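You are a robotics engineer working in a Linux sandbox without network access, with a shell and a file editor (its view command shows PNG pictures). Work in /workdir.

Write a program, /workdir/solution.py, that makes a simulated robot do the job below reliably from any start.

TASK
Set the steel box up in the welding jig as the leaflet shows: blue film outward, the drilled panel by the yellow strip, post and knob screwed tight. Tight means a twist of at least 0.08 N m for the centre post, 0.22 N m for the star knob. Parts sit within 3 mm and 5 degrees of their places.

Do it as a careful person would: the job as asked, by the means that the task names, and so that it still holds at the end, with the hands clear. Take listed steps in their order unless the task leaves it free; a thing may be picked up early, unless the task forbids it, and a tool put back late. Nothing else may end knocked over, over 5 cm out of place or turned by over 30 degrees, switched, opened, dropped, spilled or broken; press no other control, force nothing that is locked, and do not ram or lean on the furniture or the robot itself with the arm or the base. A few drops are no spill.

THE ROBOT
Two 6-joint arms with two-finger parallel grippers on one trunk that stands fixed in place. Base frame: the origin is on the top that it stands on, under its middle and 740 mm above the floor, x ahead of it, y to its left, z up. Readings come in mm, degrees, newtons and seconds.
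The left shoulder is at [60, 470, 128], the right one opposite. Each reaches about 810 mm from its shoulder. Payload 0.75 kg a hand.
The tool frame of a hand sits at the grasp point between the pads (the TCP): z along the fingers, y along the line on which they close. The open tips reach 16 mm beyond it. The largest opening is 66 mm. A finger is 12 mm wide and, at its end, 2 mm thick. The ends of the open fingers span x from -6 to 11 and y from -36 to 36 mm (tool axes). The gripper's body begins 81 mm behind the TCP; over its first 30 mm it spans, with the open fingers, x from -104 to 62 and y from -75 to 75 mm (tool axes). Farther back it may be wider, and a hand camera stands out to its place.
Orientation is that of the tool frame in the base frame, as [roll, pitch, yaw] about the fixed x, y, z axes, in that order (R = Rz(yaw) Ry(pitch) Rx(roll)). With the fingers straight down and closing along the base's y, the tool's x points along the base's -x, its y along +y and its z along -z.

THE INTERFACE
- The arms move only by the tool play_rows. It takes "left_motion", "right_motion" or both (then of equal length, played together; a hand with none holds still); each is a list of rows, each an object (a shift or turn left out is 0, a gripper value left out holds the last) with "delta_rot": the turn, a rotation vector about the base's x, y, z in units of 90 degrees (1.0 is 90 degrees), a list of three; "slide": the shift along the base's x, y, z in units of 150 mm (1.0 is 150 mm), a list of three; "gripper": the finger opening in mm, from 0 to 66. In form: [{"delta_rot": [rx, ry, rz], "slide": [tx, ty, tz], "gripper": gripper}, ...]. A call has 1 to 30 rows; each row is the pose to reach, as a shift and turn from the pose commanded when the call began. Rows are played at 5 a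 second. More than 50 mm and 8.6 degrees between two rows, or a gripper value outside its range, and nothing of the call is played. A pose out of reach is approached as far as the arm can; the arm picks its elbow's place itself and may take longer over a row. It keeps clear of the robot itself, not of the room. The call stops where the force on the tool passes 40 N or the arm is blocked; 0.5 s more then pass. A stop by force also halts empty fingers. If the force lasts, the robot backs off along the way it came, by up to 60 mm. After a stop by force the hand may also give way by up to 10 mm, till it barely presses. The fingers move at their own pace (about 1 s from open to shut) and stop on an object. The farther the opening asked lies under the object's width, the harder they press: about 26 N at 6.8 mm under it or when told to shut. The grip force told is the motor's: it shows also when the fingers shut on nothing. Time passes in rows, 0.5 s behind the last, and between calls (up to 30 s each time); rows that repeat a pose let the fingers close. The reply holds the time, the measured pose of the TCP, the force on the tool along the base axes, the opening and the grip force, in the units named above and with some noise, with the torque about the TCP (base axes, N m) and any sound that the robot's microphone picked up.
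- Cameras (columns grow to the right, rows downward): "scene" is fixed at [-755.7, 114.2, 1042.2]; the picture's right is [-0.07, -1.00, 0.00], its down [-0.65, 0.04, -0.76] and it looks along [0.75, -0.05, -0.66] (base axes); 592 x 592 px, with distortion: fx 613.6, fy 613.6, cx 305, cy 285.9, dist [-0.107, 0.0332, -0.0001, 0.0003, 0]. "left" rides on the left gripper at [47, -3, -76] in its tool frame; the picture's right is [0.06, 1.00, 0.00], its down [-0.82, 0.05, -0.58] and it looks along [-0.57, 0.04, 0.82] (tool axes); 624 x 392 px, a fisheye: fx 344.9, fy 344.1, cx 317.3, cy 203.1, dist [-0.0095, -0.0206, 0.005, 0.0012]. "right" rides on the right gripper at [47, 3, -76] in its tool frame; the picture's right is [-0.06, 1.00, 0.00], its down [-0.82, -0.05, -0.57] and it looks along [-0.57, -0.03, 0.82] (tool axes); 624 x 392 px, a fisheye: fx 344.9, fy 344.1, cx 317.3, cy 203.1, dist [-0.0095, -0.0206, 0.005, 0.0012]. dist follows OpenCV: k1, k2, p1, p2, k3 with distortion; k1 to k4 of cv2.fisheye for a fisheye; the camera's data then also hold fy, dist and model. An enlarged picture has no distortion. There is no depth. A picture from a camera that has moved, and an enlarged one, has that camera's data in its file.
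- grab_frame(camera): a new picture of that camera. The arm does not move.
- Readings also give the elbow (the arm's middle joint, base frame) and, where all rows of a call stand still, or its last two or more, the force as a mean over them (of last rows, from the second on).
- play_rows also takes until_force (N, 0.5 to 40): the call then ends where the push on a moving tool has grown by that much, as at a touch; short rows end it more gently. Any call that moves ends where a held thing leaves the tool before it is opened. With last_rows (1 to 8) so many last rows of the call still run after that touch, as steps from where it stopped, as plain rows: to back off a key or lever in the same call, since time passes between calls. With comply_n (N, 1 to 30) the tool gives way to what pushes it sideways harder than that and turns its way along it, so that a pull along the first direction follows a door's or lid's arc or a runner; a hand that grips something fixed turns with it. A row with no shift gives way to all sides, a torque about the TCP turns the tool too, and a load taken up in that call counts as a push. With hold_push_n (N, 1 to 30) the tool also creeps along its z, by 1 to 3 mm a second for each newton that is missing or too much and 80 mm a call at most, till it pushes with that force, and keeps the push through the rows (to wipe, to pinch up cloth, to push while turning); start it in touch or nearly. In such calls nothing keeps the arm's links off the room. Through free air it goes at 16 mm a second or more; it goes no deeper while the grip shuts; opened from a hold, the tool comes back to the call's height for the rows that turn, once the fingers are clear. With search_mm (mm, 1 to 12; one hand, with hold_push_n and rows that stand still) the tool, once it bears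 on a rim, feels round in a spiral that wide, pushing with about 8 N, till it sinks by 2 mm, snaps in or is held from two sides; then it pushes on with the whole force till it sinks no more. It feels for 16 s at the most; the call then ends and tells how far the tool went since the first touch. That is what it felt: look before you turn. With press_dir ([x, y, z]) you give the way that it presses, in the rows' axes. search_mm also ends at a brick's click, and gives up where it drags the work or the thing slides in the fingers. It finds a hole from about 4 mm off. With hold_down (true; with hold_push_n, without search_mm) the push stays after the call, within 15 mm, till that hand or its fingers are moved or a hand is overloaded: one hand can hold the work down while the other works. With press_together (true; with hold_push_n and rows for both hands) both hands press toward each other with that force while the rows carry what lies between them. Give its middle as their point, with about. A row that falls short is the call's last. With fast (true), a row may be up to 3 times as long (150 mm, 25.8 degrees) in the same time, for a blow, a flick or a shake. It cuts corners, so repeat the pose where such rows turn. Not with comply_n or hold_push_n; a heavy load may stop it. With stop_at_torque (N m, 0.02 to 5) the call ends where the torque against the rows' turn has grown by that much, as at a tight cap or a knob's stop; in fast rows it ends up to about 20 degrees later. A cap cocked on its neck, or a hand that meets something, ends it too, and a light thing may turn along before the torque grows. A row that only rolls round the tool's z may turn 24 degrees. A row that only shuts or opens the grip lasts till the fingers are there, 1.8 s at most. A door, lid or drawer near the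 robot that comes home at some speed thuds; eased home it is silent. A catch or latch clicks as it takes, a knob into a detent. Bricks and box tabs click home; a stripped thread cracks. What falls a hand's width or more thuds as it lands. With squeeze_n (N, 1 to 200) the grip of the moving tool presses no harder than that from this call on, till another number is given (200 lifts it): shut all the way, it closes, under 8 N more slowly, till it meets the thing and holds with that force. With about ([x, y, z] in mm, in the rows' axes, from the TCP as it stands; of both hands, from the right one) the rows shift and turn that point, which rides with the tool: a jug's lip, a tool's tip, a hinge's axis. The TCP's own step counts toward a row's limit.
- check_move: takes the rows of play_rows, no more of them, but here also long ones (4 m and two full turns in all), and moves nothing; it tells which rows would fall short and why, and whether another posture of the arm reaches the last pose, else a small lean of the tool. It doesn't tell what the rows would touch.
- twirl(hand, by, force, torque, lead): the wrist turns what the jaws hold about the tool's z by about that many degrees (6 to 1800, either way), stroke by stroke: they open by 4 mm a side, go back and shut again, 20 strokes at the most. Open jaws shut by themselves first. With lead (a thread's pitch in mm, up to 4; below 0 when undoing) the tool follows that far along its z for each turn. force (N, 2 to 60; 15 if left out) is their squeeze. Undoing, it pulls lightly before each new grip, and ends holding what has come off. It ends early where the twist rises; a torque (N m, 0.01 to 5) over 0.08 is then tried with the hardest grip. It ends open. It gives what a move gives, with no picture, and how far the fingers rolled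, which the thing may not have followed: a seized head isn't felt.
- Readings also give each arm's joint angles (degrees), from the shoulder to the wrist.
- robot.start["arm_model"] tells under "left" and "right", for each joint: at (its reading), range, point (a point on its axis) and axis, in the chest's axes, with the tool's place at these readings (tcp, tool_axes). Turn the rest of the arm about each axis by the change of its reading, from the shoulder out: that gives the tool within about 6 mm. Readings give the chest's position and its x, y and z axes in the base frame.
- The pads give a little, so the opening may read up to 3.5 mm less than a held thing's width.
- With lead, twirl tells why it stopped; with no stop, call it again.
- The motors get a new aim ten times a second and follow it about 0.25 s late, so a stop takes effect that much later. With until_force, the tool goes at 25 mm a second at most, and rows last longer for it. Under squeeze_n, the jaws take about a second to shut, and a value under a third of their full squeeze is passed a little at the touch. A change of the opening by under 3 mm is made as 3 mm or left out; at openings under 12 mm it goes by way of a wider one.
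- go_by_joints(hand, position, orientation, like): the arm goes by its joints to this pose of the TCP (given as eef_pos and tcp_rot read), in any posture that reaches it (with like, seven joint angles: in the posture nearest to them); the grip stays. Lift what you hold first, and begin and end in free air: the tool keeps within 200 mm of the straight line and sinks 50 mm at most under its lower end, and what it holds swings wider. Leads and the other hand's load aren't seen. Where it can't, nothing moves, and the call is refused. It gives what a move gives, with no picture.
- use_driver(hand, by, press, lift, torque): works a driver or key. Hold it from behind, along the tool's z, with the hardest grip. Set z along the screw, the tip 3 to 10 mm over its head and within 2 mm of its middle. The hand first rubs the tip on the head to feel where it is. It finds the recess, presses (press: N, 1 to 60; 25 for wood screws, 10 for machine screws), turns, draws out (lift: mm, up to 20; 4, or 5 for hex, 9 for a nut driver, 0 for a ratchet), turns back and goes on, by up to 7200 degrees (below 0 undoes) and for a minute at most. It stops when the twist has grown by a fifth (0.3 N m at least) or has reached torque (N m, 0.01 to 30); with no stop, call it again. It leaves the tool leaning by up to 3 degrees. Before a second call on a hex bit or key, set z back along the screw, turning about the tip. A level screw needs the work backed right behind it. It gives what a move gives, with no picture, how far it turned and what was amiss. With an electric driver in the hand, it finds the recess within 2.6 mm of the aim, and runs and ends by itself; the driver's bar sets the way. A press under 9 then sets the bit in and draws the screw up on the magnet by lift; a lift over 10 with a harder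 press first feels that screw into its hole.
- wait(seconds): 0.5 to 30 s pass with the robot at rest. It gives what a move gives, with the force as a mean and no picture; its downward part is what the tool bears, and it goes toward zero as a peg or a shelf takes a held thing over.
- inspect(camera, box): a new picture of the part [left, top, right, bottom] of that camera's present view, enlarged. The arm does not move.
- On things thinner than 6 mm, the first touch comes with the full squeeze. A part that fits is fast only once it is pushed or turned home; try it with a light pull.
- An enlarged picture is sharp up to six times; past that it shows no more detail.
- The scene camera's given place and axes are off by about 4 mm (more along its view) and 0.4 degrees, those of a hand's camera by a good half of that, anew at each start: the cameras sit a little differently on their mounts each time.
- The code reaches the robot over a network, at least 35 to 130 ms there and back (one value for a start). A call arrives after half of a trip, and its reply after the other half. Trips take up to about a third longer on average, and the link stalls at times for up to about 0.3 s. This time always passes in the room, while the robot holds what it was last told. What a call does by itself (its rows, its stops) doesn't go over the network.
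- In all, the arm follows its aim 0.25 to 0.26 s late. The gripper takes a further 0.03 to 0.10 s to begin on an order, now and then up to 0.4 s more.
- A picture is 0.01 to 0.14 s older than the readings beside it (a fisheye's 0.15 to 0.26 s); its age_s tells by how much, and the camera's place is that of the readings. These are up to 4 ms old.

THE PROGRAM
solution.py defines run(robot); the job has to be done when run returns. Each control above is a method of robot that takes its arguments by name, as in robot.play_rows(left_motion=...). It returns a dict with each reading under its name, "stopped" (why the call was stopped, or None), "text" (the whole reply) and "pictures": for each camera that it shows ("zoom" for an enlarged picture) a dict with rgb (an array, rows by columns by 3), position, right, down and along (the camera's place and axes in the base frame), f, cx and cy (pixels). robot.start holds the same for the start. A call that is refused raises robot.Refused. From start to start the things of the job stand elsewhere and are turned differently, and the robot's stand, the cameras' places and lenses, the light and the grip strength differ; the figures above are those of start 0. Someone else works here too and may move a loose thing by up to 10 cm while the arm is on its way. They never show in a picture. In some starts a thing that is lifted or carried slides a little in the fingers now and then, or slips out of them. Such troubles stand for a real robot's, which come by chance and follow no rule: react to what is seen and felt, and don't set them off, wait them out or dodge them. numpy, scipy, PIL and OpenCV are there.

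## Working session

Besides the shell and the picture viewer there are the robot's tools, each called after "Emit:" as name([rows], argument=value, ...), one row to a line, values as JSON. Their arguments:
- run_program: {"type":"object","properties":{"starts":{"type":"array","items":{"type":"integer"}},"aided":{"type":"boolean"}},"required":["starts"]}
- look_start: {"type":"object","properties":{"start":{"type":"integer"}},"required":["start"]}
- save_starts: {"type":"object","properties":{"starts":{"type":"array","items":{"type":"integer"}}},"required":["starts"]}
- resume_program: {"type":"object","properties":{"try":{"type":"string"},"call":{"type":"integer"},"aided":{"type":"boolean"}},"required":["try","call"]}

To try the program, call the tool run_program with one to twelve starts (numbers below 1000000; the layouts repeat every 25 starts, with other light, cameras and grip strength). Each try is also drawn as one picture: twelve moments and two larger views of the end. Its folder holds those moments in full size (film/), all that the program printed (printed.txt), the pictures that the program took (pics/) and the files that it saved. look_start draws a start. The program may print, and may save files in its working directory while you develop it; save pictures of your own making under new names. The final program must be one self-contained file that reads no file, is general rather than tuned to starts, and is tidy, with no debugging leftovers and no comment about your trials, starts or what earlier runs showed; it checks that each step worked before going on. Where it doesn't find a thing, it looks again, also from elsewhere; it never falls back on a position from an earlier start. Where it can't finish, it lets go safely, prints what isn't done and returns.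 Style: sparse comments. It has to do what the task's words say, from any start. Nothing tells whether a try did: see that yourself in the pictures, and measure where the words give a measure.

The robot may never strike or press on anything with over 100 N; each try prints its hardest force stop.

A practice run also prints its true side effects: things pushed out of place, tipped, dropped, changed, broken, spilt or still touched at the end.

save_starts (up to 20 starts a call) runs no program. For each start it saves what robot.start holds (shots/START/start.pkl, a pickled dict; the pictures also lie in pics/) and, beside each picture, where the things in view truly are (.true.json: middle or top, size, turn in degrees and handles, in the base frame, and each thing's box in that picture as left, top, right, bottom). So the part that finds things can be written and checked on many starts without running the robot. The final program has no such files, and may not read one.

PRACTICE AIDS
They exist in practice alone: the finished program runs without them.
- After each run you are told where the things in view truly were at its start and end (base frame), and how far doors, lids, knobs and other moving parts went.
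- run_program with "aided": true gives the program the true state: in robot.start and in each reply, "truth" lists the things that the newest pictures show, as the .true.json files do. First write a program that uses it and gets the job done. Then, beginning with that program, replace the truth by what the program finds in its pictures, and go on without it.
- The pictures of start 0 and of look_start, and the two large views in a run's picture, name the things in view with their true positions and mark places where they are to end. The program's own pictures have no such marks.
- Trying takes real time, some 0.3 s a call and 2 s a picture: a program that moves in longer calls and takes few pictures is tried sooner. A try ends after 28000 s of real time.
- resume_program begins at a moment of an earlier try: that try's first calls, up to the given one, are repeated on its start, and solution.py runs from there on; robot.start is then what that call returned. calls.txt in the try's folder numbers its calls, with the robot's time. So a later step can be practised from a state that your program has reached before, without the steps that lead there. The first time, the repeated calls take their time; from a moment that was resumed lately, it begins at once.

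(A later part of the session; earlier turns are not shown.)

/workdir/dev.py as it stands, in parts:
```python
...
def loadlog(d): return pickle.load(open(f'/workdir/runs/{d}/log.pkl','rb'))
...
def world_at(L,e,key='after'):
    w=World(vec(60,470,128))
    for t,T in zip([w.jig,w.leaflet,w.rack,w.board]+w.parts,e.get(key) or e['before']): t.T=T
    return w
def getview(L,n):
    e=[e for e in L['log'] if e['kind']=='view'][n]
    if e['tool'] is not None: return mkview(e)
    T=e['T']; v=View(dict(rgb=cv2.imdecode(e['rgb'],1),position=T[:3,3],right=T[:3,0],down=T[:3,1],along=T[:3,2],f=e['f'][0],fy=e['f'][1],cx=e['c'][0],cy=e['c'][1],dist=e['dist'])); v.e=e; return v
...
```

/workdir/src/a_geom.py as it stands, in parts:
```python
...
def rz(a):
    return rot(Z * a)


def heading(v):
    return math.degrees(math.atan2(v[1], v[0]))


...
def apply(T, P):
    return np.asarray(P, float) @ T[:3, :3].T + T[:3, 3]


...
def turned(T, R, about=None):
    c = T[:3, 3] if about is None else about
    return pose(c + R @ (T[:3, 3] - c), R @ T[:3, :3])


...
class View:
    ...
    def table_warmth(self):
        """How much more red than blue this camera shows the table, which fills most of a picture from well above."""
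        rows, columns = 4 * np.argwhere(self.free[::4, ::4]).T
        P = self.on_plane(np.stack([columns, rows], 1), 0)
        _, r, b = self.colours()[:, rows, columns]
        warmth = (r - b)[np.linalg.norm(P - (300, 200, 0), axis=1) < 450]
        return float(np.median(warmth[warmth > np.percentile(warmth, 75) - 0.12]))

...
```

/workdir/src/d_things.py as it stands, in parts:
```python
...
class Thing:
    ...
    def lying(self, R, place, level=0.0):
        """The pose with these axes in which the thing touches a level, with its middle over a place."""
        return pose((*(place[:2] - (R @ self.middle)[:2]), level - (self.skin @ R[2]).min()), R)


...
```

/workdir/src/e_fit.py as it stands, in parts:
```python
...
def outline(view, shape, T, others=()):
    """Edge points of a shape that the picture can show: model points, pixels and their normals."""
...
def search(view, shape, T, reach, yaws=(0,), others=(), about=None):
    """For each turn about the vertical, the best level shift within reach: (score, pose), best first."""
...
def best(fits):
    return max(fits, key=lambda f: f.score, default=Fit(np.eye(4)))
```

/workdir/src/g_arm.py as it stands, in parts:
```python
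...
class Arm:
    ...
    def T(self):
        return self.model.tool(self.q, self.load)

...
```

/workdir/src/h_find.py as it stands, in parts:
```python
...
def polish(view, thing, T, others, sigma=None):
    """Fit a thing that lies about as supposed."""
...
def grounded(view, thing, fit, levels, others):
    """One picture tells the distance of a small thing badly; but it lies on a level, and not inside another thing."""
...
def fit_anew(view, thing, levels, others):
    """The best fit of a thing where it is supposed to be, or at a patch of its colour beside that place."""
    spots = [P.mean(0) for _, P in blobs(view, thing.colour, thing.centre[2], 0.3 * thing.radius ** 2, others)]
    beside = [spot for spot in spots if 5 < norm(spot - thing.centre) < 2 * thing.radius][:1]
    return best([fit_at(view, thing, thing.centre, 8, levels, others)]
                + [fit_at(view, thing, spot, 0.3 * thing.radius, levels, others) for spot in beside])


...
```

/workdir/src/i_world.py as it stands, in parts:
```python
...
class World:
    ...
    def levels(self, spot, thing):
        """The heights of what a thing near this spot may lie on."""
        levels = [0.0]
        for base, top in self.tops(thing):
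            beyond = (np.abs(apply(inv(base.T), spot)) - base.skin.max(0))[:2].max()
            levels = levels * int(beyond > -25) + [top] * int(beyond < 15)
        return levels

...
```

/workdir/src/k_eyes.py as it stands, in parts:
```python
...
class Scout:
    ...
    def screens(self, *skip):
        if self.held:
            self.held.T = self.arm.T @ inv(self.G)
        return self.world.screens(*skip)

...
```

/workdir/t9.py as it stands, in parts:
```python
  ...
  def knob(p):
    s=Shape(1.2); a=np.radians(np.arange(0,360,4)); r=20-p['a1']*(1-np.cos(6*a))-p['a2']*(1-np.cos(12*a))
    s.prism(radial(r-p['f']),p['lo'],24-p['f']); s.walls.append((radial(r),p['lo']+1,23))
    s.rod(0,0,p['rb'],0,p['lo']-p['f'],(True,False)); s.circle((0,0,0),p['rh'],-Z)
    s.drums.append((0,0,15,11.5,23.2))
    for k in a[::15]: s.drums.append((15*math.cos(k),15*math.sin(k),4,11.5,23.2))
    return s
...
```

View /tmp/a.png

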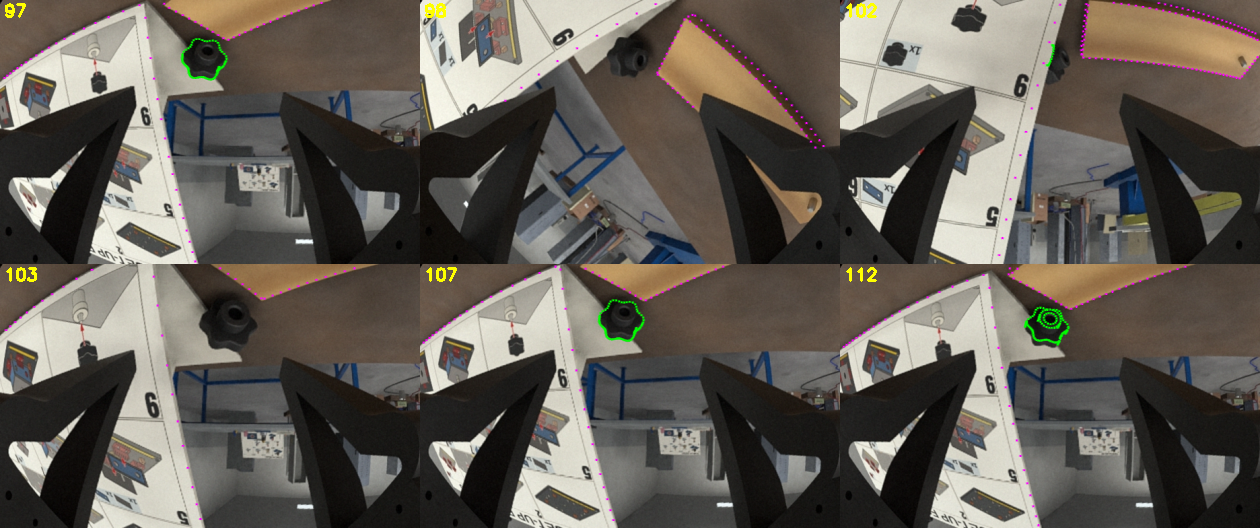

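```bash
cd /workdir; grep -h "TROUBLE" runs/05[2-4]*/say.txt runs/06[56]*/say.txt runs/049*/say.txt | sed 's/^[0-9]* v[0-9]* //' | sort | uniq -c | sort -rn; sed -n '1,/^def find_rack/p' src/h_find.py
```

```text
     16 TROUBLE the short panel does not go home
     15 TROUBLE the arm was stopped on its way
     13 TROUBLE the short panel is not where it was seen
     12 TROUBLE the washer cannot be taken where it lies
     11 TROUBLE the long panel is not to be found
      5 TROUBLE the cover does not go home
      5 TROUBLE the arm was stopped
      4 TROUBLE the star knob cannot be taken where it lies
      4 TROUBLE the short panel does not come free
      4 TROUBLE the centre post does not go in
      3 TROUBLE there is no way to the place of the washer
      3 TROUBLE the slotted block does not come free
      3 TROUBLE the long panel does not come free
      3 TROUBLE the drilled panel does not go home
      2 TROUBLE the washer was missed
      2 TROUBLE the slotted block does not show in the fingers
      2 TROUBLE the purge ring was missed
      2 TROUBLE the cover cannot be taken where it lies
      2 TROUBLE not in place short panel
      1 TROUBLE there is no way to the place of the star knob
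      1 TROUBLE the washer does not go home
      1 TROUBLE the slotted block was missed
      1 TROUBLE the slotted block does not go home
      1 TROUBLE the fingers met something on their way to the star knob
      1 TROUBLE the drilled panel does not come free
      1 TROUBLE the centre post cannot be taken where it lies
      1 TROUBLE not in place slotted block
      1 TROUBLE not in place cover


COLOURS = {
    "yellow": lambda l, r, b: (l > 0.3) & (r < 0.03) & (b < -0.34),
    "red": lambda l, r, b: r > 0.5,
    "ochre": lambda l, r, b: (l > -0.5) & (l < 0.6) & (r > 0.01) & (r < 0.3) & (b < -0.32),
    "tan": lambda l, r, b: (l > 0.15) & (r > -0.04) & (r < 0.15) & (b < -0.08) & (b > -0.32),
    "blue": lambda l, r, b: (r < -0.25) & (b > 0.26),
    "white": lambda l, r, b: (l > 0.42) & (r < -0.07) & (b > 0.03),
    "black": lambda l, r, b: (l < 0.2) & (r < -0.06) & (r > -0.25) & (b > 0.05),
    "grey": lambda l, r, b: (r < -0.07) & (r > -0.22) & (b > 0.07),
    "cool": lambda l, r, b: (r < -0.05) & (b > 0.03),
}
LOOSE = (10, 10, 10, 3, 3, 3)


def blobs(view, colour, level, least, others=()):
    """Patches of a colour that cover at least so many mm2, as their points on a level; largest first."""
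    eye = view.T[:3, 3]
    mask = COLOURS[colour](*view.tint) & view.free
    P = view.on_plane(np.argwhere(mask)[:, ::-1], level)
    mask[mask] = (np.abs(P).max(1) < 900) & ~screened(P, eye, others, 3)
    _, labels, stats, _ = cv2.connectedComponentsWithStats(mask.astype(np.uint8))
    found = []
    for k in np.flatnonzero(stats[1:, 4] >= 12) + 1:
        P = view.on_plane(np.argwhere(labels == k)[:, ::-1], level)
        area = float((np.linalg.norm(eye - P, axis=1) ** 3).sum() / (eye[2] - level) / view.f[0] ** 2)
        if area > least:
            found.append((area, P))
    return sorted(found, key=lambda f: -f[0])


def long_axis(P):
    return np.linalg.eigh(np.cov(P[:, :2].T))[1][:, 1]


def find_jig(view, jig):
    """The jig's pose in a picture from afar, by its yellow strip; or None."""
    tries = []
    for _, P in blobs(view, "yellow", FEET + PLATE, 300)[:3]:
        for flip in (0, 180):
            R = rz(heading(long_axis(P)) + flip)
            for along in (-60, 0, 60):
                T = pose(P.mean(0) + R @ vec(along, 96, -PLATE), R)
                tries += search(view, jig, T, 35, (-4, -2, 0, 2, 4))[:1]
    fit = best(refine([view], jig, T, (20, 20, 6, 0.4, 0.4, 5), (4, 3, 2)) for T in likeliest(tries, 4))
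    return fit.T if fit.share > 0.5 and fit.count > 200 else None


def find_fingertips(view, opening):
    """How far the fingertips lie from where the camera's given place puts them."""
    tips = make_fingertips(opening)
    view.free[:] = True
    fits = []
    for depth in (-6, -2, 2, 6):
        T = view.tool @ pose(Z * depth)
        _, start, end = best_shift(view, tips, T, view.f[0] / 10, blur=2.7)
        T = pose(swing(view, T, start, end)[:3, 3], T[:3, :3])
        fits.append(refine([view], tips, T, (5, 5, 5, 0.01, 0.01, 0.01), (6, 4, 3, 2)))
    return best(fits)


def find_leaflet(views, leaflet, centre):
    """The leaflet's stand, as a white slope above the table that faces the work."""
    x, s = (a.ravel() for a in np.meshgrid(np.linspace(-200, 200, 9), (0.04, 0.3, 0.6, 0.95)))
    face = np.stack([x, 150 * s - 97, 260 * s + 2], 1)
    beside = np.vstack([face[:9] * (1, 1, 0) - Y * 15, face[[0, 8, 9, 17]] * (1.15, 1, 1)])
    maps = []
    for view in views:
        l, r, b = view.tint
        white = np.where(view.free, ((l > 0.3) & (r < -0.05) & (b > 0.02)) - 0.5, 0).astype(np.float32)
        white[[0, -1]] = white[:, [0, -1]] = 0
        maps.append(cv2.GaussianBlur(white, (0, 0), 2))

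    def scores(tries):
        c, s = np.cos(np.radians(tries[:, 2:])), np.sin(np.radians(tries[:, 2:]))
        x, y, z = np.vstack([face, beside]).T
        P = np.stack([tries[:, :1] + c * x - s * y, tries[:, 1:2] + s * x + c * y, 0 * c + z], -1)
        white = sum(sample(m, view.project(P)) for m, view in zip(maps, views))
        return white[:, :len(face)].mean(1) - white[:, len(face):].mean(1) + 0.5 * white[:, :9].mean(1)

    tries = np.array([(*(centre + rz(a) @ X * r)[:2], a - 90 + turn) for r in range(220, 520, 20)
                      for a in range(-180, 180, 4) for turn in range(-30, 31, 10)])
    for size in (12, 6, 3):
        top = tries[np.argsort(-scores(tries))[:6]]
        steps = np.stack(np.meshgrid(*[np.arange(-2, 3)] * 3), -1).reshape(-1, 3) * (size, size, size / 4)
        tries = (top[:, None] + steps).reshape(-1, 3)
    x, y, yaw = tries[scores(tries).argmax()]
    return refine(views, leaflet, pose((x, y, 0), rz(yaw)), (10, 10, 1, 0.2, 0.2, 3), (6, 4, 3))


def shown(view, thing, T, others):
    """The pixels of a thing's skin that nothing else hides, and their share of the whole."""
    P = apply(T, thing.skin)
    uv = view.project(P)
    keep = view.inside(uv, 2) & ((P - view.T[:3, 3]) @ view.T[:3, 2] > 5)
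    uv = uv[keep].round().astype(int)
    uv = uv[view.free[uv[:, 1], uv[:, 0]] & ~screened(P[keep], view.T[:3, 3], others, -1)]
    return uv, len(uv) / len(P)


def coloured(view, thing, T, others, colour=None):
    """How much of a thing's place in the picture has a colour, by default its own."""
    centre = apply(T, thing.middle)
    uv, _ = shown(view, thing, pose(centre, 0.85 * np.eye(3)) @ pose(-centre) @ T, others)
    return float(COLOURS[colour or thing.colour](*view.tint[:, uv[:, 1], uv[:, 0]]).mean()) if len(uv) else 0.0


def polish(view, thing, T, others, sigma=None):
    """Fit a thing that lies about as supposed."""
    scale = view.f[0] / norm(T[:3, 3] - view.T[:3, 3])
    reaches = (12, 8, 5, 3, 2) if scale > 2.5 else (6, 4, 3, 2) if scale > 1.2 else (3, 3, 2)
    sigma = sigma or (8, 8, 1.5 if thing.radius > 30 or scale > 1.9 else 0.12, 0.3, 0.3, 9)
    fit = refine([view], thing.shape, T, sigma, reaches, others, pose(apply(T, thing.middle)))
    if thing.reversible and fit.T[2, 2] < 0:
        fit.T = fit.T @ pose(2 * thing.middle, OVERTURNED)
    return fit


def to_ground(view, thing, T, levels):
    """The shift along the line of sight that puts a thing on the nearest level."""
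    ray, low = apply(T, thing.middle) - view.T[:3, 3], thing.lowest(T)
    return ray * min((level - low for level in levels), key=abs) / min(ray[2], -1)


def grounded(view, thing, fit, levels, others):
    """One picture tells the distance of a small thing badly; but it lies on a level, and not inside another thing."""
    shift = to_ground(view, thing, fit.T, levels)
    if thing.radius < 30:
        fit.score -= fit.count * min(0.5, (shift[2] / 20) ** 2)
        steep = unit(apply(fit.T, thing.middle) - view.T[:3, 3])[2] ** 2
        fit.T = shifted(fit.T, shift * steep / (steep + 0.3) * (abs(shift[2]) < 10))
        P = apply(fit.T, thing.skin)
        fit.score -= fit.count * min(0.4, screened(P, P + 0.01, others, -2).mean())
    return fit


def polish_propped(view, thing, T, others, levels):
    """Fit a thing that may be tilted."""
    fit = resting = polish(view, thing, T, others, (8, 8, 5, 9, 9, 9))
    for _ in range(2):
        T = shifted(resting.T, to_ground(view, thing, resting.T, levels))
        resting = polish(view, thing, T, others, (8, 8, 0.2, 4, 4, 4))
    fit = resting if resting.score > fit.score - 0.12 * fit.count else fit
    # A slight tilt of a small thing is more often a trick of the picture, the more so where its side is dark.
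    if thing.radius < 30 and abs(thing.askew(fit.T)) < (24 if thing.colour == "black" else 12):
        righting = rot(unit(np.cross(fit.T[:3, 2], Z)) * thing.askew(fit.T))
        fit = polish(view, thing, turned(fit.T, righting, apply(fit.T, thing.middle)), others)
    return grounded(view, thing, fit, levels, others)


def polish_standing(view, panel, others):
    """Fit a panel in a slot, where it may have come to lean."""
    def leaning(turn):
        T = panel.T @ pose(R=rot(X * turn))
        return refine([view], panel.shape, T, (1.5, 0.7, 0.1, 1, 0.05, 0.7), (6, 4, 3, 2), others)

    fit = leaning(0)
    other = best(leaning(turn) for turn in (-2, 2, -4, 4, -6, 6) if fit.share < 0.85)
    return other if other.share > fit.share + 0.1 else fit


def fit_at(view, thing, spot, reach, levels, others):
    """The best fit of a thing that lies in any of its ways near the line of sight to a spot."""
    eye = view.T[:3, 3]
    fits = []
    for R, period in thing.rests:
        tries = []
        for level in levels:
            height = apply(thing.lying(R, spot, level), thing.middle)[2]
            centre = eye + (spot - eye) * (height - eye[2]) / (spot[2] - eye[2])
            yaws = np.arange(0, period, min(12, 280 / thing.radius))
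            tries += search(view, thing.shape, thing.lying(R, centre, level), reach, yaws, others, centre)[:2]
        fits += [grounded(view, thing, polish(view, thing, T, others), levels, others) for _, T in tries]
        if best(fits).share > 0.88 and len(fits) <= 2 * len(levels) and thing.radius > 30:
            break
    large = thing.radius * view.f[0] / norm(spot - eye) > 25

    def try_propped(starts):
        fit = best(fits)
        for T in starts:
            propped = polish_propped(view, thing, T, others, levels)
            if propped.score > fit.score + 0.15 * fit.count and (thing.radius > 30 or propped.share > fit.share + 0.06):
                fits.append(propped)

    if isinstance(thing, Part) and 0.3 < best(fits).share < (0.88 if large else 0.6):
        tilts = [0 * Z] + [rz(a) @ X * 330 / thing.radius for a in range(0, 360, 60)]
        try_propped([shifted(turned(start.T, rot(tilt), apply(start.T, thing.middle)), unit(eye - spot) * 4)
                     for start in sorted(fits, key=lambda f: -f.score)[:2] for tilt in tilts])
    if isinstance(thing, Part) and large and thing.radius < 70 and 0.3 < best(fits).share < 0.8:
        try_propped(tumbled(view, thing, apply(best(fits).T, thing.middle), max(levels), others))
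    return best(fits)


def fit_near(views, part, T, others):
    """Fit a part that should have this pose; a looser fit has to match clearly better."""
    lobed = part.period == 60
    if lobed:
        T = max(search(views[0], part.shape, T, 0.5, range(0, 60, 5), others), key=lambda f: f[0], default=(0, T))[1]

    def fitted(rise, sigma):
        start = shifted(T, Z * rise)
        return refine(views, part.shape, start, sigma, (6, 4, 3, 2), others, pose(apply(start, part.middle)))

    fit = fitted(0, (0.4, 0.4, 0.3, 0.2, 0.2, 5 if lobed else 0.4))
    loose = [fitted(rise, (1.5, 1.5, 3, 1.5, 1.5, 3)) for rise in (0, 4, -3)]
    loose = best(f for f in loose if f.T[2, 3] > T[2, 3] - 5)
    say('check', part.name, len(views), fit.share, fit.count, deviation(fit.T, T), 'loose', loose.share, loose.count, deviation(loose.T, T))  #dev
    return loose if loose.score > fit.score + 0.15 * loose.count else fit


def fit_anew(view, thing, levels, others):
    """The best fit of a thing where it is supposed to be, or at a patch of its colour beside that place."""
    spots = [P.mean(0) for _, P in blobs(view, thing.colour, thing.centre[2], 0.3 * thing.radius ** 2, others)]
    beside = [spot for spot in spots if 5 < norm(spot - thing.centre) < 2 * thing.radius][:1]
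    return best([fit_at(view, thing, thing.centre, 8, levels, others)]
                + [fit_at(view, thing, spot, 0.3 * thing.radius, levels, others) for spot in beside])


def tumbled(view, thing, spot, level, others):
    """The likeliest poses of a part that may have fallen any way up."""
    eye, tries = view.T[:3, 3], []
    for tilt in range(0, 181, 20):
        for spin in np.arange(0, thing.period, 20 / max(0.01, math.sin(math.radians(tilt)))):
            R = rot(X * tilt) @ rz(spin)
            height = apply(thing.lying(R, spot, level), thing.middle)[2]
            centre = eye + (spot - eye) * (height - eye[2]) / (spot[2] - eye[2])
            tries += search(view, thing.shape, thing.lying(R, centre, level), 12, range(0, 360, 15), others, centre)[:1]
    return likeliest(tries, 12)


def find_things(views, thing, world, count=1):
    """Poses of things of one kind, from patches of their colour that nothing known explains."""
    others = world.screens(thing)
    masks = world.screens(thing, world.board)
    size = np.prod(np.sort(np.ptp(thing.skin, axis=0))[1:])
    patches = []
    tops = [0.0] + [top for _, top in world.tops(thing)] * (thing.last is not None)
    for view, top in itertools.product(views, tops):
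        for area, P in blobs(view, thing.colour, top + thing.middle[2], 0.15 * size, masks):
            spot = P.mean(0)
            T = thing.lying(thing.rests[0][0], spot, top)
            near = spot[0] > -170 and norm(spot[:2] - world.shoulder[:2]) < 880
            if near and area < 3.5 * size and top in [0] + world.levels(spot, thing):
                whole = shown(view, thing, T, others)[1] * min(1.0, area / size + 0.4)
                patches.append((whole ** 3 / norm(spot - view.T[:3, 3]), view, spot))
    found, tried = [], []
    twins = [t.centre for t in world.known(thing) if t.name == thing.name]
    for _, view, spot in sorted(patches, key=lambda p: -p[0])[:12 * count]:
        taken = [apply(f.T, thing.middle) for f in found if f.share > 0.8]
        if sum(norm(spot - s) < 25 for s in tried) < 2 and all(norm((spot - s)[:2]) > thing.radius for s in taken):
            tried.append(spot)
            fit = fit_at(view, thing, spot, 0.3 * thing.radius, world.levels(spot, thing), others)
            fit.share *= min(1.0, 0.4 + shown(view, thing, fit.T, others)[1])
            new = all(norm(apply(fit.T, thing.middle) - centre) > 0.5 * thing.radius for centre in twins)
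            doubts = (abs(thing.askew(fit.T)) > 8) + sum(norm(spot - place) < thing.radius for place in thing.not_at)
            sure = fit.share > 0.55 + 0.1 * min(2, doubts) and fit.count > 40
            if new and sure and coloured(view, thing, fit.T, others) > 0.4:
                found.append(fit)
            if sum(f.share > 0.8 for f in found) == count:
                break
    poses = []
    for fit in sorted(found, key=lambda f: -f.share):
        if all(norm(apply(fit.T, thing.middle) - apply(T, thing.middle)) > thing.radius for T in poses):
            poses.append(fit.T)
    return poses[:count]


def clearest(views, thing, T, others, count):
    """The pictures that show a thing best."""
    ranks = [shown(v, thing, T, others)[1] ** 3 / norm(apply(T, thing.middle) - v.T[:3, 3]) for v in views]
    return [views[k] for k in np.argsort(ranks)[::-1][:count] if ranks[k] > 1e-4]


def find_on_peg(views, post, world):
    others, options = world.screens(post), []
    for side in (-75, 75):
        T = pose(apply(world.board.T, (side, 0, 12)))
        fits = [polish(view, post, U, others) for view in clearest(views, post, T, others, 3)
                for _, U in search(view, post.shape, T, 6, others=others)]
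        options += [(np.mean([f.share for f in fits]), best(fits))] if fits else []
    fit = max(options, key=lambda o: o[0], default=(0, best([])))[1]
    return fit.T if fit.share > 0.55 else None


def find_on_jig(views, post, world):
    """The post standing or lying on the plate, from which its colour does not set it off."""
    others, jig, tries = world.screens(post), world.jig, []
    for view in clearest(views, jig, jig.T, [], 1):
        for (R, period), x, y in itertools.product(post.rests, range(-100, 101, 40), range(-80, 81, 40)):
            T = post.lying(R, apply(jig.T, (x, y, 0)), FEET + PLATE)
            tries += search(view, post.shape, T, 22, range(0, period, 5), others, apply(T, post.middle))[:1]
        tries = [(score, T) for score, T in tries if coloured(view, post, T, others) > 0.7]
    fit = best(refine(clearest(views, post, T, others, 3), post.shape, T, (5, 5, 0.3, 0.3, 0.3, 5), (5, 4, 3, 2),
                      others, pose(apply(T, post.middle))) for T in likeliest(tries, 12))
    return fit.T if fit.share > 0.54 and fit.count > 150 else None


def levelled(T, height=0.0):
    return pose((*T[:2, 3], height), rz(heading(T[:3, 0])))


def find_rack(views, world):
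```

```bash
cd /workdir; cat src/e_fit.py; cat dev.py; sed -n '/^def make_knob/,/^def /p' src/d_parts.py
```

```text
def sample(image, uv):
    flat = uv.reshape(-1, 2).astype(np.float32)
    pad = -len(flat) % 1024
    grid = np.vstack([flat, np.zeros((pad, 2), np.float32)]).reshape(-1, 1024, 2)
    out = cv2.remap(image, grid, None, cv2.INTER_LINEAR, borderMode=cv2.BORDER_REPLICATE)
    return out.reshape((-1,) + image.shape[2:])[:len(flat)].reshape(uv.shape[:-1] + image.shape[2:])


def screened(P, eye, others, grow):
    hidden = np.zeros(len(P), bool)
    for shape, T in others:
        hidden |= shape.hides(apply(inv(T), P), apply(inv(T), eye), grow)
    return hidden


class Group:
    """Shapes that keep their poses to one another."""

    round = False

    def __init__(self, members):
        self.members = members

    def seen_from(self, eye):
        points, directions = [], []
        for k, (shape, T) in enumerate(self.members):
            P, D = shape.seen_from(apply(inv(T), eye))
            P = apply(T, P)
            keep = ~screened(P, eye, self.members[:k] + self.members[k + 1:], 0.5)
            points.append(P[keep])
            directions.append(D[keep] @ T[:3, :3].T)
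        return np.vstack(points), np.vstack(directions)


def outline(view, shape, T, others=()):
    """Edge points of a shape that the picture can show: model points, pixels and their normals."""
    eye = view.T[:3, 3]
    P, D = shape.seen_from(apply(inv(T), eye))
    W = apply(T, P)
    uv = view.project(W)
    along = view.project(apply(T, P + 0.2 * D)) - uv
    keep = view.inside(uv, 3) & ((W - eye) @ view.T[:3, 2] > 5)
    keep &= np.linalg.norm(along, axis=1) > 0.04 * view.f[0] / np.linalg.norm(W - eye, axis=1)
    keep[keep] = view.past_fingers(W[keep], uv[keep])
    keep[keep] = ~screened(W[keep], eye, [*others, *view.screens], 1.2)
    along = unit(along[keep])
    return P[keep], uv[keep], np.stack([-along[:, 1], along[:, 0]], 1)


def edge_offsets(view, uv, normals, reach):
    """Up to three edges across each point: offsets in pixels and strengths."""
    t = np.arange(-reach - 1.5, reach + 1.51, 0.5)
    along = np.stack([normals[:, 1], -normals[:, 0]], 1)
    grid = uv[:, None] + t[None, :, None] * normals[:, None]
    profile = sum(sample(view.lab, grid + k * along[:, None]) for k in (-1.2, 0, 1.2)) / 3
    g = np.linalg.norm(profile[:, 4:] - profile[:, :-4], axis=2) / 2
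    a, b, c = g[:, :-2], g[:, 1:-1], g[:, 2:]
    peak = np.where((b > a) & (b >= c) & (b > 0.3 * g.max(1, keepdims=True)), b, 0)
    where = t[3:-3] + 0.25 * (a - c) / np.minimum(a - 2 * b + c, -1e-6)
    best = np.argsort(-peak, 1)[:, :3]
    return np.take_along_axis(where, best, 1), np.take_along_axis(peak, best, 1)


def nudged(T, x):
    return T @ pose(x[:3], rot(x[3:]))


def deviation(T, ref):
    D = inv(ref) @ T
    return np.concatenate([D[:3, 3], rotvec(D[:3, :3])])


class Fit:
    def __init__(self, T, share=0.0, count=0, info=None):
        self.T, self.share, self.count = T, share, count
        self.info = np.zeros((6, 6)) if info is None else info
        self.score = count * (2 - 1 / share) if share else -1e6


def refine(views, shape, T, sigma, reaches=(6, 3, 2), others=(), frame=None, prior=None):
    """Fit a shape's edges to pictures; sigma is how far it may stray, in mm and degrees of a frame on it."""
    prior = T if prior is None else prior
    F = np.eye(4) if frame is None else inv(prior) @ frame
    A = np.kron(np.eye(2), F[:3, :3].T)
    A[:3, 3:] = F[:3, :3].T @ np.radians(np.cross(np.eye(3), F[:3, 3])).T
    stiff = A.T @ np.diag(1 / np.square(np.array(sigma, float))) @ A
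    stiff[5, 5] += 1e4 * shape.round
    fit = Fit(T)
    for reach in reaches:
        found = []
        for view in views:
            P, uv, normals = outline(view, shape, T, others)
            if len(P):
                found.append((view, P, uv, normals) + edge_offsets(view, uv, normals, reach))
        if sum(len(f[1]) for f in found) < 8:
            return Fit(T)
        for width in (1.0, 0.7, 0.5, 0.4):
            width = max(1.1, width * reach)
            info, pull, good, total = np.zeros((6, 6)), np.zeros(6), 0, 0
            for view, P, uv, normals, offsets, strength in found:
                now = view.project(apply(T, P))
                slope = np.stack([((view.project(apply(T, P + 0.05 * e)) - now) * normals).sum(1) / 0.05
                                  for e in np.eye(3)], 1)
                J = np.hstack([slope, np.cross(P, slope) * np.pi / 180])
                miss = offsets - ((now - uv) * normals).sum(1)[:, None]
                trust = np.clip((strength - view.grain) / (3 * view.grain), 0, 1)
                weight = trust * np.maximum(1 - (miss / (1.5 * width)) ** 2, 0) ** 2
                pick = np.arange(len(P)), weight.argmax(1)
                w, miss = weight[pick], miss[pick]
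                info += J.T @ (J * w[:, None])
                pull += J.T @ (w * miss)
                near = max(1.1, 0.3 * view.f[0] / norm(T[:3, 3] - view.T[:3, 3]))
                good += int(((w > 0.1) & (np.abs(miss) < near)).sum())
                total += len(P)
            T = nudged(T, np.linalg.solve(info + stiff, pull - stiff @ deviation(T, prior)))
            fit = Fit(T, good / total, good, info)
    return fit


def edge_scores(view, uv, normals, blur):
    """How well the picture's edges run along the given ones; the last but one axis is averaged."""
    t = sample(view.tensor(blur), uv)
    nx, ny = normals[..., 0], normals[..., 1]
    return (t[..., 0] * (nx * nx - ny * ny) + t[..., 1] * 2 * nx * ny).mean(-1)


def best_shift(view, shape, T, reach, others=(), blur=1.5):
    """The shift in the picture at which the shape's edges match best: (score, from, to)."""
    _, uv, normals = outline(view, shape, T, others)
    if len(uv) < 8:
        return -1.0, view.c, view.c
    thin = slice(None, None, 1 + len(uv) // 250)
    steps = np.arange(-reach, reach + 0.1, blur)
    shifts = np.stack(np.meshgrid(steps, steps), -1).reshape(-1, 2)
    scores = edge_scores(view, uv[thin] + shifts[:, None], normals[thin], blur)
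    k = int(scores.argmax())
    return float(scores[k]), uv.mean(0), uv.mean(0) + shifts[k]


def search(view, shape, T, reach, yaws=(0,), others=(), about=None):
    """For each turn about the vertical, the best level shift within reach: (score, pose), best first."""
    scale = view.f[0] / norm(T[:3, 3] - view.T[:3, 3])
    blur = min((1.2, 1.8, 2.7, 4, 6), key=lambda b: abs(b - reach * scale / 14))
    steps = np.arange(-reach, reach + 0.01, blur / scale)
    shifts = np.stack(np.meshgrid(steps, steps), -1).reshape(-1, 2)
    found = []
    for yaw in yaws:
        U = turned(T, rz(yaw), about)
        P, uv, normals = outline(view, shape, U, others)
        if len(P) >= 12:
            thin = slice(None, None, 1 + len(P) // 200)
            W = apply(U, P[thin])
            slope = np.stack([view.project(W + e) - uv[thin] for e in (X, Y)])
            scores = edge_scores(view, uv[thin] + np.tensordot(shifts, slope, 1), normals[thin], blur)
            k = int(scores.argmax())
            found.append((float(scores[k]), shifted(U, vec(*shifts[k], 0))))
    return sorted(found, key=lambda f: -f[0])


def swing(view, T, start, end):
    """The pose turned about the camera, so that one pixel goes to another."""
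    a, b = view.rays(np.array([start, end])) @ view.T[:3, :3].T
    return turned(T, between(a, b), view.T[:3, 3])


def likeliest(tries, count):
    return [T for _, T in sorted(tries, key=lambda t: -t[0])[:count]]


def best(fits):
    return max(fits, key=lambda f: f.score, default=Fit(np.eye(4)))
import glob,json,pickle,sys,os
from PIL import Image
for _f in sorted(glob.glob('/workdir/src/[a-y]_*.py')): exec(compile(open(_f).read(),_f,'exec'))
np.set_printoptions(precision=2,suppress=True,linewidth=200)
def loadpic(f):
    d=json.load(open(f.replace('.png','.json'))); d['rgb']=np.array(Image.open(f).convert('RGB')); return d
def save(f,im): Image.fromarray(im).save(f)
def draw(view,items,scale=1,others=()):
    im=cv2.resize(view.rgb,None,fx=scale,fy=scale,interpolation=cv2.INTER_CUBIC)
    cs,_=cv2.findContours((~view.free).astype(np.uint8),cv2.RETR_LIST,cv2.CHAIN_APPROX_SIMPLE)
    cv2.drawContours(im,[(c*scale).astype(np.int32) for c in cs],-1,(0,120,255),1)
    for it in items:
        sh,T=it[:2]; col=it[2] if len(it)>2 else (0,255,0)
        _,uv,n=outline(view,sh,T,others)
        for u in uv:
            x,y=np.round((u+0.5)*scale-0.5).astype(int); im[max(y,0):y+1+(scale>1),max(x,0):x+1+(scale>1)]=col
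    return im
def grid(ims,cols,f):
    h=max(i.shape[0] for i in ims);w=max(i.shape[1] for i in ims); rows=(len(ims)+cols-1)//cols
    W=np.zeros((h*rows,w*cols,3),np.uint8)
    for k,i in enumerate(ims): W[h*(k//cols):h*(k//cols)+i.shape[0],w*(k%cols):w*(k%cols)+i.shape[1]]=i
    save(f,W)
def bundle(build,p,obs,free,iters=4,reach=2.5,sigma=(20,20,20,5,5,5),damp=2.0):
    p=dict(p)
    for it in range(iters):
        sh=build(p); alt=[build({**p,k:p[k]+1e-3}) for k in free]
        H=np.eye(len(free))*damp; g=np.zeros(len(free)); shares=[]
        for o in obs:
            v,T=o[:2]; oth=o[2] if len(o)>2 else ()
            f=refine([v],sh,T,sigma,(3,2),oth); T=o[1]=f.T; shares.append(f.share)
            P,uv,n=outline(v,sh,T,oth)
            if len(P)<10: continue
            off,st=edge_offsets(v,uv,n,reach)
            w=np.clip((st-v.grain)/(3*v.grain),0,1)*np.maximum(1-(off/(reach*1.1))**2,0)**2; k=w.argmax(1); i=np.arange(len(P)); w=w[i,k]; off=off[i,k]
            sl=np.stack([((v.project(apply(T,P+0.05*e))-uv)*n).sum(1)/0.05 for e in np.eye(3)],1); Jp=np.hstack([sl,np.cross(P,sl)*np.pi/180])
            cols=[]
            for a in alt:
                P2,uv2,_=outline(v,a,T,oth)
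                if len(P2)!=len(P) or np.abs(P2-P).max()>0.05:
                    j=((P[:,None]-P2[None])**2).sum(2).argmin(1); ok=np.abs(P2[j]-P).max(1)<0.05
                    cols.append(((uv2[j]-uv)*n).sum(1)/1e-3*ok)
                else: cols.append(((uv2-uv)*n).sum(1)/1e-3)
            Jk=np.stack(cols,1); A=Jp.T@(Jp*w[:,None])+np.diag(1/np.square(sigma)); B=Jp.T@(Jk*w[:,None]); Ai=np.linalg.inv(A)
            H+=Jk.T@(Jk*w[:,None])-B.T@Ai@B; g+=Jk.T@(w*off)-B.T@Ai@(Jp.T@(w*off))
        d=np.linalg.solve(H,g)
        for k,x in zip(free,d): p[k]+=x
        print(it,round(np.mean(shares),3),{k:round(float(p[k]),2) for k in free})
    return p
def qof(r,side='left'):
    j=r[side+'_joint angles']; g=-1 if side=='left' else 1
    return vec(g*j[0],j[1]+CRANK,j[3]-CRANK,g*j[4],j[5],g*j[6])
def mkview(e):
    T=e['T']; v=View(dict(rgb=cv2.imdecode(e['rgb'],1),position=T[:3,3],right=T[:3,0],down=T[:3,1],along=T[:3,2],f=e['f'][0],fy=e['f'][1],cx=e['c'][0],cy=e['c'][1],dist=e['dist'],model='fisheye' if e['fisheye'] else ''))
    v.q,v.tool,v.given,v.opening,v.tag,v.t,v.e=e['q'],e['tool'],e['given'],e['opening'],e['tag'],e['t'],e; v.mask_fingers(v.tool,v.opening+1.2*(e['load']>0)); return v
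def loadlog(d): return pickle.load(open(f'/workdir/runs/{d}/log.pkl','rb'))
def views(L,tag=""): return [mkview(e) for e in L['log'] if e['kind']=='view' and e['tag'].startswith(tag)]
def recal(L,vs):
    m=Calibration(vec(60,470,128)); m.x=L['x']; m.mount=L['mount']
    for v in vs:
        v.tool=m.tool(v.q,v.e['load']); v.T=v.tool@m.camera(v.given); v.mask_fingers(v.tool,v.opening)
    return vs
def over(view,items,size=400,others=(),box=None):
    x0,y0,w,h=box or (0,0,view.w,view.h); k=size/w
    im=cv2.resize(np.ascontiguousarray(view.rgb[y0:y0+h,x0:x0+w]),None,fx=k,fy=k,interpolation=cv2.INTER_AREA if k<1 else cv2.INTER_CUBIC)
    for it in items:
        _,uv,n=outline(view,it[0],it[1],others)
        for u in uv: cv2.circle(im,tuple(int(a) for a in ((u-(x0,y0)+.5)*k-.5)*8),5,it[2] if len(it)>2 else (0,255,0),-1,cv2.LINE_AA,3)
    return im

def recal(L,vs):
    if 'newx' not in L:
        m=Calibration(vec(60,470,128)); m.mount=L['mount']; m.origin=shifted(L['jig'],Z*(FEET-L['jig'][2,3])); m.x=L['x'].copy(); m.x[30:]=0
        if L['jig'][2,3]<1:
            jig=make_jig()
            for v in views(L,'calib')[3:]+views(L,'survey'):
                f=refine([v],jig,L['jig'],LOOSE,(8,6,4,3,2))
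                if f.share>.68 and f.count>150: m.learn(v.q,0,v,f)
        L['newx']=m
    m=L['newx']
    for v in vs:
        v.tool=m.tool(v.q,v.e['load']); v.T=v.tool@m.camera(v.given); v.mask_fingers(v.tool,v.opening)
    return vs

def say(*a,**k): pass
def keep(*a,**k): pass
import types
def world_at(L,e,key='after'):
    w=World(vec(60,470,128))
    for t,T in zip([w.jig,w.leaflet,w.rack,w.board]+w.parts,e.get(key) or e['before']): t.T=T
    return w
def getview(L,n):
    e=[e for e in L['log'] if e['kind']=='view'][n]
    if e['tool'] is not None: return mkview(e)
    T=e['T']; v=View(dict(rgb=cv2.imdecode(e['rgb'],1),position=T[:3,3],right=T[:3,0],down=T[:3,1],along=T[:3,2],f=e['f'][0],fy=e['f'][1],cx=e['c'][0],cy=e['c'][1],dist=e['dist'])); v.e=e; return v
def showviews(d,ns,size=624,cols=2,plain=False,box=None):
    L=loadlog(d); ims=[]
    for n in ns:
        v=getview(L,n); w=world_at(L,v.e); bx=box or (0,0,v.w,v.h); k=size/bx[2]
        im=over(v,[],size,box=bx)
        if not plain:
          for t in w.known(w.trunk):
            _,uv,_=outline(v,t.shape,t.T,w.screens(t))
            for u in uv[::2]: cv2.circle(im,tuple(int(a) for a in ((u-bx[:2]+.5)*k-.5)*8),4,(0,255,0) if isinstance(t,Part) else (255,0,255),-1,cv2.LINE_AA,3)
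        cv2.putText(im,str(n),(4,16),0,.55,(255,255,0),2); ims.append(im)
    grid(ims,cols,'/tmp/a.png')
TAG=['']
def goodbad(v,shape,T,size,box,others=()):
    im=over(v,[],size,box=box); k=size/box[2]
    P,uv,n=outline(v,shape,T,others); off,st=edge_offsets(v,uv,n,2)
    near=max(1.1,0.3*v.f[0]/norm(T[:3,3]-v.T[:3,3]))
    ok=((np.abs(off)<near)&(st>v.grain*1.5)).any(1)
    for u,g in zip(uv,ok): cv2.circle(im,tuple(int(a) for a in ((u-box[:2]+.5)*k-.5)*8),12,(0,255,0) if g else (0,200,255),-1,cv2.LINE_AA,3)
    return im
def heldview(d,n):
    L=loadlog(d); v=getview(L,n); w=world_at(L,v.e); return v,w,w.parts[v.e['held']]
def wrap(a, period=360.0): return (a + period / 2) % period - period / 2
def make_knob():
    s = Shape(1.2)
    radii = 18.1 + 1.9 * np.cos(np.radians(np.arange(0, 360, 4)) * 6)
    s.prism(radial(radii - 0.3), 11.5, 23.7)
    s.walls.append((radial(radii), 12.3, 23))
    s.rod(0, 0, 9.55, 0, 11.2, (True, False))
    s.circle((0, 0, 0), 5.8, -Z)
    s.drums += [(0, 0, 15.8, 11.5, 23.7)] + [(x, y, 4.3, 11.5, 23.7) for x, y in radial(np.full(6, 15.3))]
    return s


def make_cover():
```

```bash
cd /workdir; cat > t102.py <<'E'
from dev import *
import time
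L=loadlog('066_start171')
T0=world_at(L,getview(L,113).e,'after').knob.T
for n in (97,98,103,107,108,112,113):
    v=getview(L,n); w=world_at(L,v.e,'before'); k=w.knob; oth=w.screens(k); lev=w.levels(k.centre,k)
    v.warmth=v.table_warmth() if getattr(v,'warmth',None) is None else v.warmth
    f=grounded(v,k,polish(v,k,T0,oth),lev,oth)
    t=time.time(); g=fit_anew(v,k,lev,oth)
    print(n,lev,'truth',round(f.share,2),f.count,round(f.score),'anew',round(g.share,2),g.count,round(g.score),g.T[:3,2],T0[:3,2],round(time.time()-t,1))
    eye=v.T[:3,3]; spot=k.centre
    for R,period in k.rests:
        height = apply(k.lying(R, spot, 0), k.middle)[2]
        centre = eye + (spot - eye) * (height - eye[2]) / (spot[2] - eye[2])
        tr=search(v,k.shape,k.lying(R,centre,0),8,np.arange(0,period,12),oth,centre)
        print('   ',[(round(s,2),round(heading(T[:3,2])),round(grounded(v,k,polish(v,k,T,oth),lev,oth).score)) for s,T in tr[:8]])
E
python3 t102.py
```

```text
97 [0.0] truth 0.69 176 98 anew 0.79 130 95 [-0.27  0.96 -0.  ] [ 0.22 -0.98  0.01] 8.0
    [(0.12, 0, -68), (0.12, 0, -59), (0.12, 0, -94), (0.12, 0, -101), (0.1, 0, -100)]
    [(0.38, 114, 40), (0.35, 102, 36), (0.22, 126, 44), (0.21, 90, 30), (0.16, 138, -73), (0.15, 54, -68), (0.14, 66, -73), (0.14, 78, 33)]
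    [(0.37, 102, 94), (0.36, 114, 95), (0.29, 126, -11), (0.29, 90, 92), (0.27, -66, -20), (0.26, -78, -104), (0.26, -90, 85), (0.25, 138, 13)]
    [(0.11, -54, -132), (0.1, -78, -139), (0.09, -42, -104), (0.08, -90, -104), (0.08, -66, -68)]
98 [0.0] truth 0.64 156 70 anew 0.6 113 39 [-0.19  0.98 -0.01] [ 0.22 -0.98  0.01] 3.7
    [(0.11, 0, -69), (0.11, 0, -69), (0.1, 0, -78), (0.08, 0, -80), (0.07, 0, -107)]
    [(0.24, 114, -7), (0.23, 126, -8), (0.18, 138, -16), (0.17, 102, -25), (0.13, 78, -65), (0.13, -150, -90), (0.13, 54, -79), (0.12, -102, -53)]
    [(0.27, 102, 39), (0.23, 138, -15), (0.21, 114, 41), (0.2, 150, -13), (0.18, -78, -127), (0.17, 126, -32), (0.15, 90, 33), (0.14, -90, -123)]
    [(0.14, -42, -108), (0.1, -66, -120), (0.1, -78, -107), (0.1, -54, -154), (0.09, -90, -93)]
103 [0.0] truth 0.57 149 37 anew 0.59 100 30 [-0.23  0.97 -0.  ] [ 0.22 -0.98  0.01] 3.8
    [(0.03, 0, -85), (0.03, 0, -81), (0.03, 0, -131), (0.02, 0, -143), (0.02, 0, -80)]
    [(0.1, -126, -74), (0.09, -138, -80), (0.09, 78, -88), (0.08, -150, -107), (0.07, -114, -94), (0.06, 42, -109), (0.06, 66, -93), (0.05, -102, -170)]
    [(0.1, -150, -174), (0.1, 6, -132), (0.1, -6, -161), (0.08, 150, -26), (0.08, 174, -95), (0.07, 138, -44), (0.07, 18, -79), (0.07, -126, -132)]
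    [(0.04, -78, -192), (0.03, -90, -185), (0.02, -66, -181), (0.02, -54, -177), (0.02, -42, -183)]
107 [0.0] truth 0.71 181 107 anew 0.76 125 85 [-0.25  0.97 -0.  ] [ 0.22 -0.98  0.01] 7.5
    [(0.12, 0, -51), (0.12, 0, -81), (0.12, 0, -73), (0.12, 0, -94), (0.11, 0, -99)]
    [(0.38, 114, 38), (0.35, 102, 40), (0.22, 90, 31), (0.22, 126, 40), (0.16, 54, -79), (0.15, 138, -37), (0.15, 78, 9), (0.14, 66, -75)]
    [(0.36, 114, 85), (0.36, 102, 84), (0.35, -78, 98), (0.28, 126, -20), (0.28, 90, 81), (0.26, -90, 99), (0.26, -66, -32), (0.24, 138, -19)]
    [(0.1, -54, -97), (0.1, -78, -130), (0.09, -66, -130), (0.09, -42, -113), (0.08, -90, -104)]
108 [0.0] truth 0.62 150 58 anew 0.56 105 23 [-0.21  0.98 -0.  ] [ 0.22 -0.98  0.01] 3.8
    [(0.11, 0, -63), (0.1, 0, -67), (0.09, 0, -80), (0.07, 0, -79), (0.07, 0, -108)]
    [(0.23, 114, -9), (0.22, 126, -5), (0.18, 138, -10), (0.15, 102, -29), (0.12, -150, -86), (0.12, 54, -85), (0.12, 78, -79), (0.12, 150, -48)]
    [(0.26, 102, 23), (0.23, 138, -19), (0.2, 114, 13), (0.19, 150, -25), (0.17, 126, 1), (0.17, -78, -120), (0.14, -42, -109), (0.13, -90, -120)]
    [(0.13, -42, -106), (0.1, -78, -104), (0.09, -90, -84), (0.07, -66, -104), (0.07, -54, -136)]
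112 [0.0] truth 0.66 168 82 anew 0.73 185 113 [ 0.22 -0.97  0.  ] [ 0.22 -0.98  0.01] 7.2
    [(0.13, 0, -80), (0.12, 0, -86), (0.11, 0, -105), (0.1, 0, -70), (0.1, 0, -88)]
    [(0.41, 114, 26), (0.32, 102, 34), (0.23, 126, 19), (0.2, 78, -73), (0.19, 90, -52), (0.17, 66, -74), (0.17, 138, -28), (0.15, 150, -28)]
    [(0.35, -78, 77), (0.27, -66, 37), (0.25, -90, 77), (0.19, -102, -89), (0.17, -54, -33), (0.16, -114, -88), (0.15, 66, -61), (0.15, 138, 1)]
    [(0.1, -90, -141), (0.08, -42, -116), (0.08, -66, -133), (0.07, -78, -161), (0.07, -54, -128)]
113 [0.0] truth 0.68 175 91 anew 0.68 175 91 [ 0.22 -0.98  0.  ] [ 0.22 -0.98  0.01] 3.9
    [(0.09, 0, -102), (0.09, 0, -102), (0.08, 0, -114), (0.07, 0, -87), (0.07, 0, -113)]
    [(0.32, 114, 38), (0.3, 102, 42), (0.23, 90, 42), (0.21, 78, -30), (0.2, 126, 38), (0.17, 66, -44), (0.15, -90, -83), (0.14, 138, -37)]
    [(0.28, -78, 91), (0.28, 102, 69), (0.28, 114, 75), (0.26, -66, -17), (0.22, 138, -25), (0.21, -90, -7), (0.2, 126, -29), (0.18, 66, -48)]
    [(0.12, -54, -97), (0.11, -66, -92), (0.09, -78, -123), (0.07, -42, -107), (0.07, -90, -95)]
```

```bash
cd /workdir; cat > t102.py <<'E'
from dev import *
import time
L=loadlog('066_start171')
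T0=world_at(L,getview(L,113).e,'after').knob.T
for n in (97,98,103,107,108,112,113):
    v=getview(L,n); w=world_at(L,v.e,'before'); k=w.knob; oth=w.screens(k); lev=w.levels(k.centre,k)
    v.warmth=v.table_warmth() if getattr(v,'warmth',None) is None else v.warmth
    g=fit_anew(v,k,lev,oth)
    about=apply(g.T,outline(v,k.shape,g.T,oth)[0].mean(0))
    fs=[grounded(v,k,polish(v,k,turned(g.T,rz(a),about),oth),lev,oth) for a in (168,180,192)]
    fs+=[grounded(v,k,polish(v,k,turned(g.T,rz(a),apply(g.T,Z*z)),oth),lev,oth) for z in (12,17.5) for a in (180,)]
    print(n,round(g.score),g.T[:3,2],[round(f.score) for f in fs],best(fs).T[:3,2],apply(best(fs).T,k.middle))
E
python3 t102.py
```

```text
97 95 [-0.27  0.96 -0.  ] [37, 93, 94, -95, 97] [ 0.22 -0.98 -0.  ] [701.28 211.78  17.49]
98 39 [-0.19  0.98 -0.01] [53, 50, -63, -131, 48] [ 0.2  -0.98 -0.  ] [701.11 211.99  17.55]
103 30 [-0.23  0.97 -0.  ] [35, 36, 27, -123, 38] [ 0.21 -0.98  0.  ] [702.09 209.93  17.21]
107 85 [-0.25  0.97 -0.  ] [-22, 102, 104, -59, 103] [ 0.22 -0.97 -0.  ] [701.   211.52  17.5 ]
108 23 [-0.21  0.98 -0.  ] [45, 44, -86, -123, 42] [ 0.21 -0.98 -0.  ] [701.45 211.53  17.54]
112 113 [ 0.22 -0.97  0.  ] [-66, -65, -64, -66, 91] [-0.25  0.97  0.  ] [704.43 198.96  16.82]
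113 91 [ 0.22 -0.98  0.  ] [-85, -34, -28, 68, 67] [-0.24  0.97  0.01] [704.38 199.15  17.73]
```

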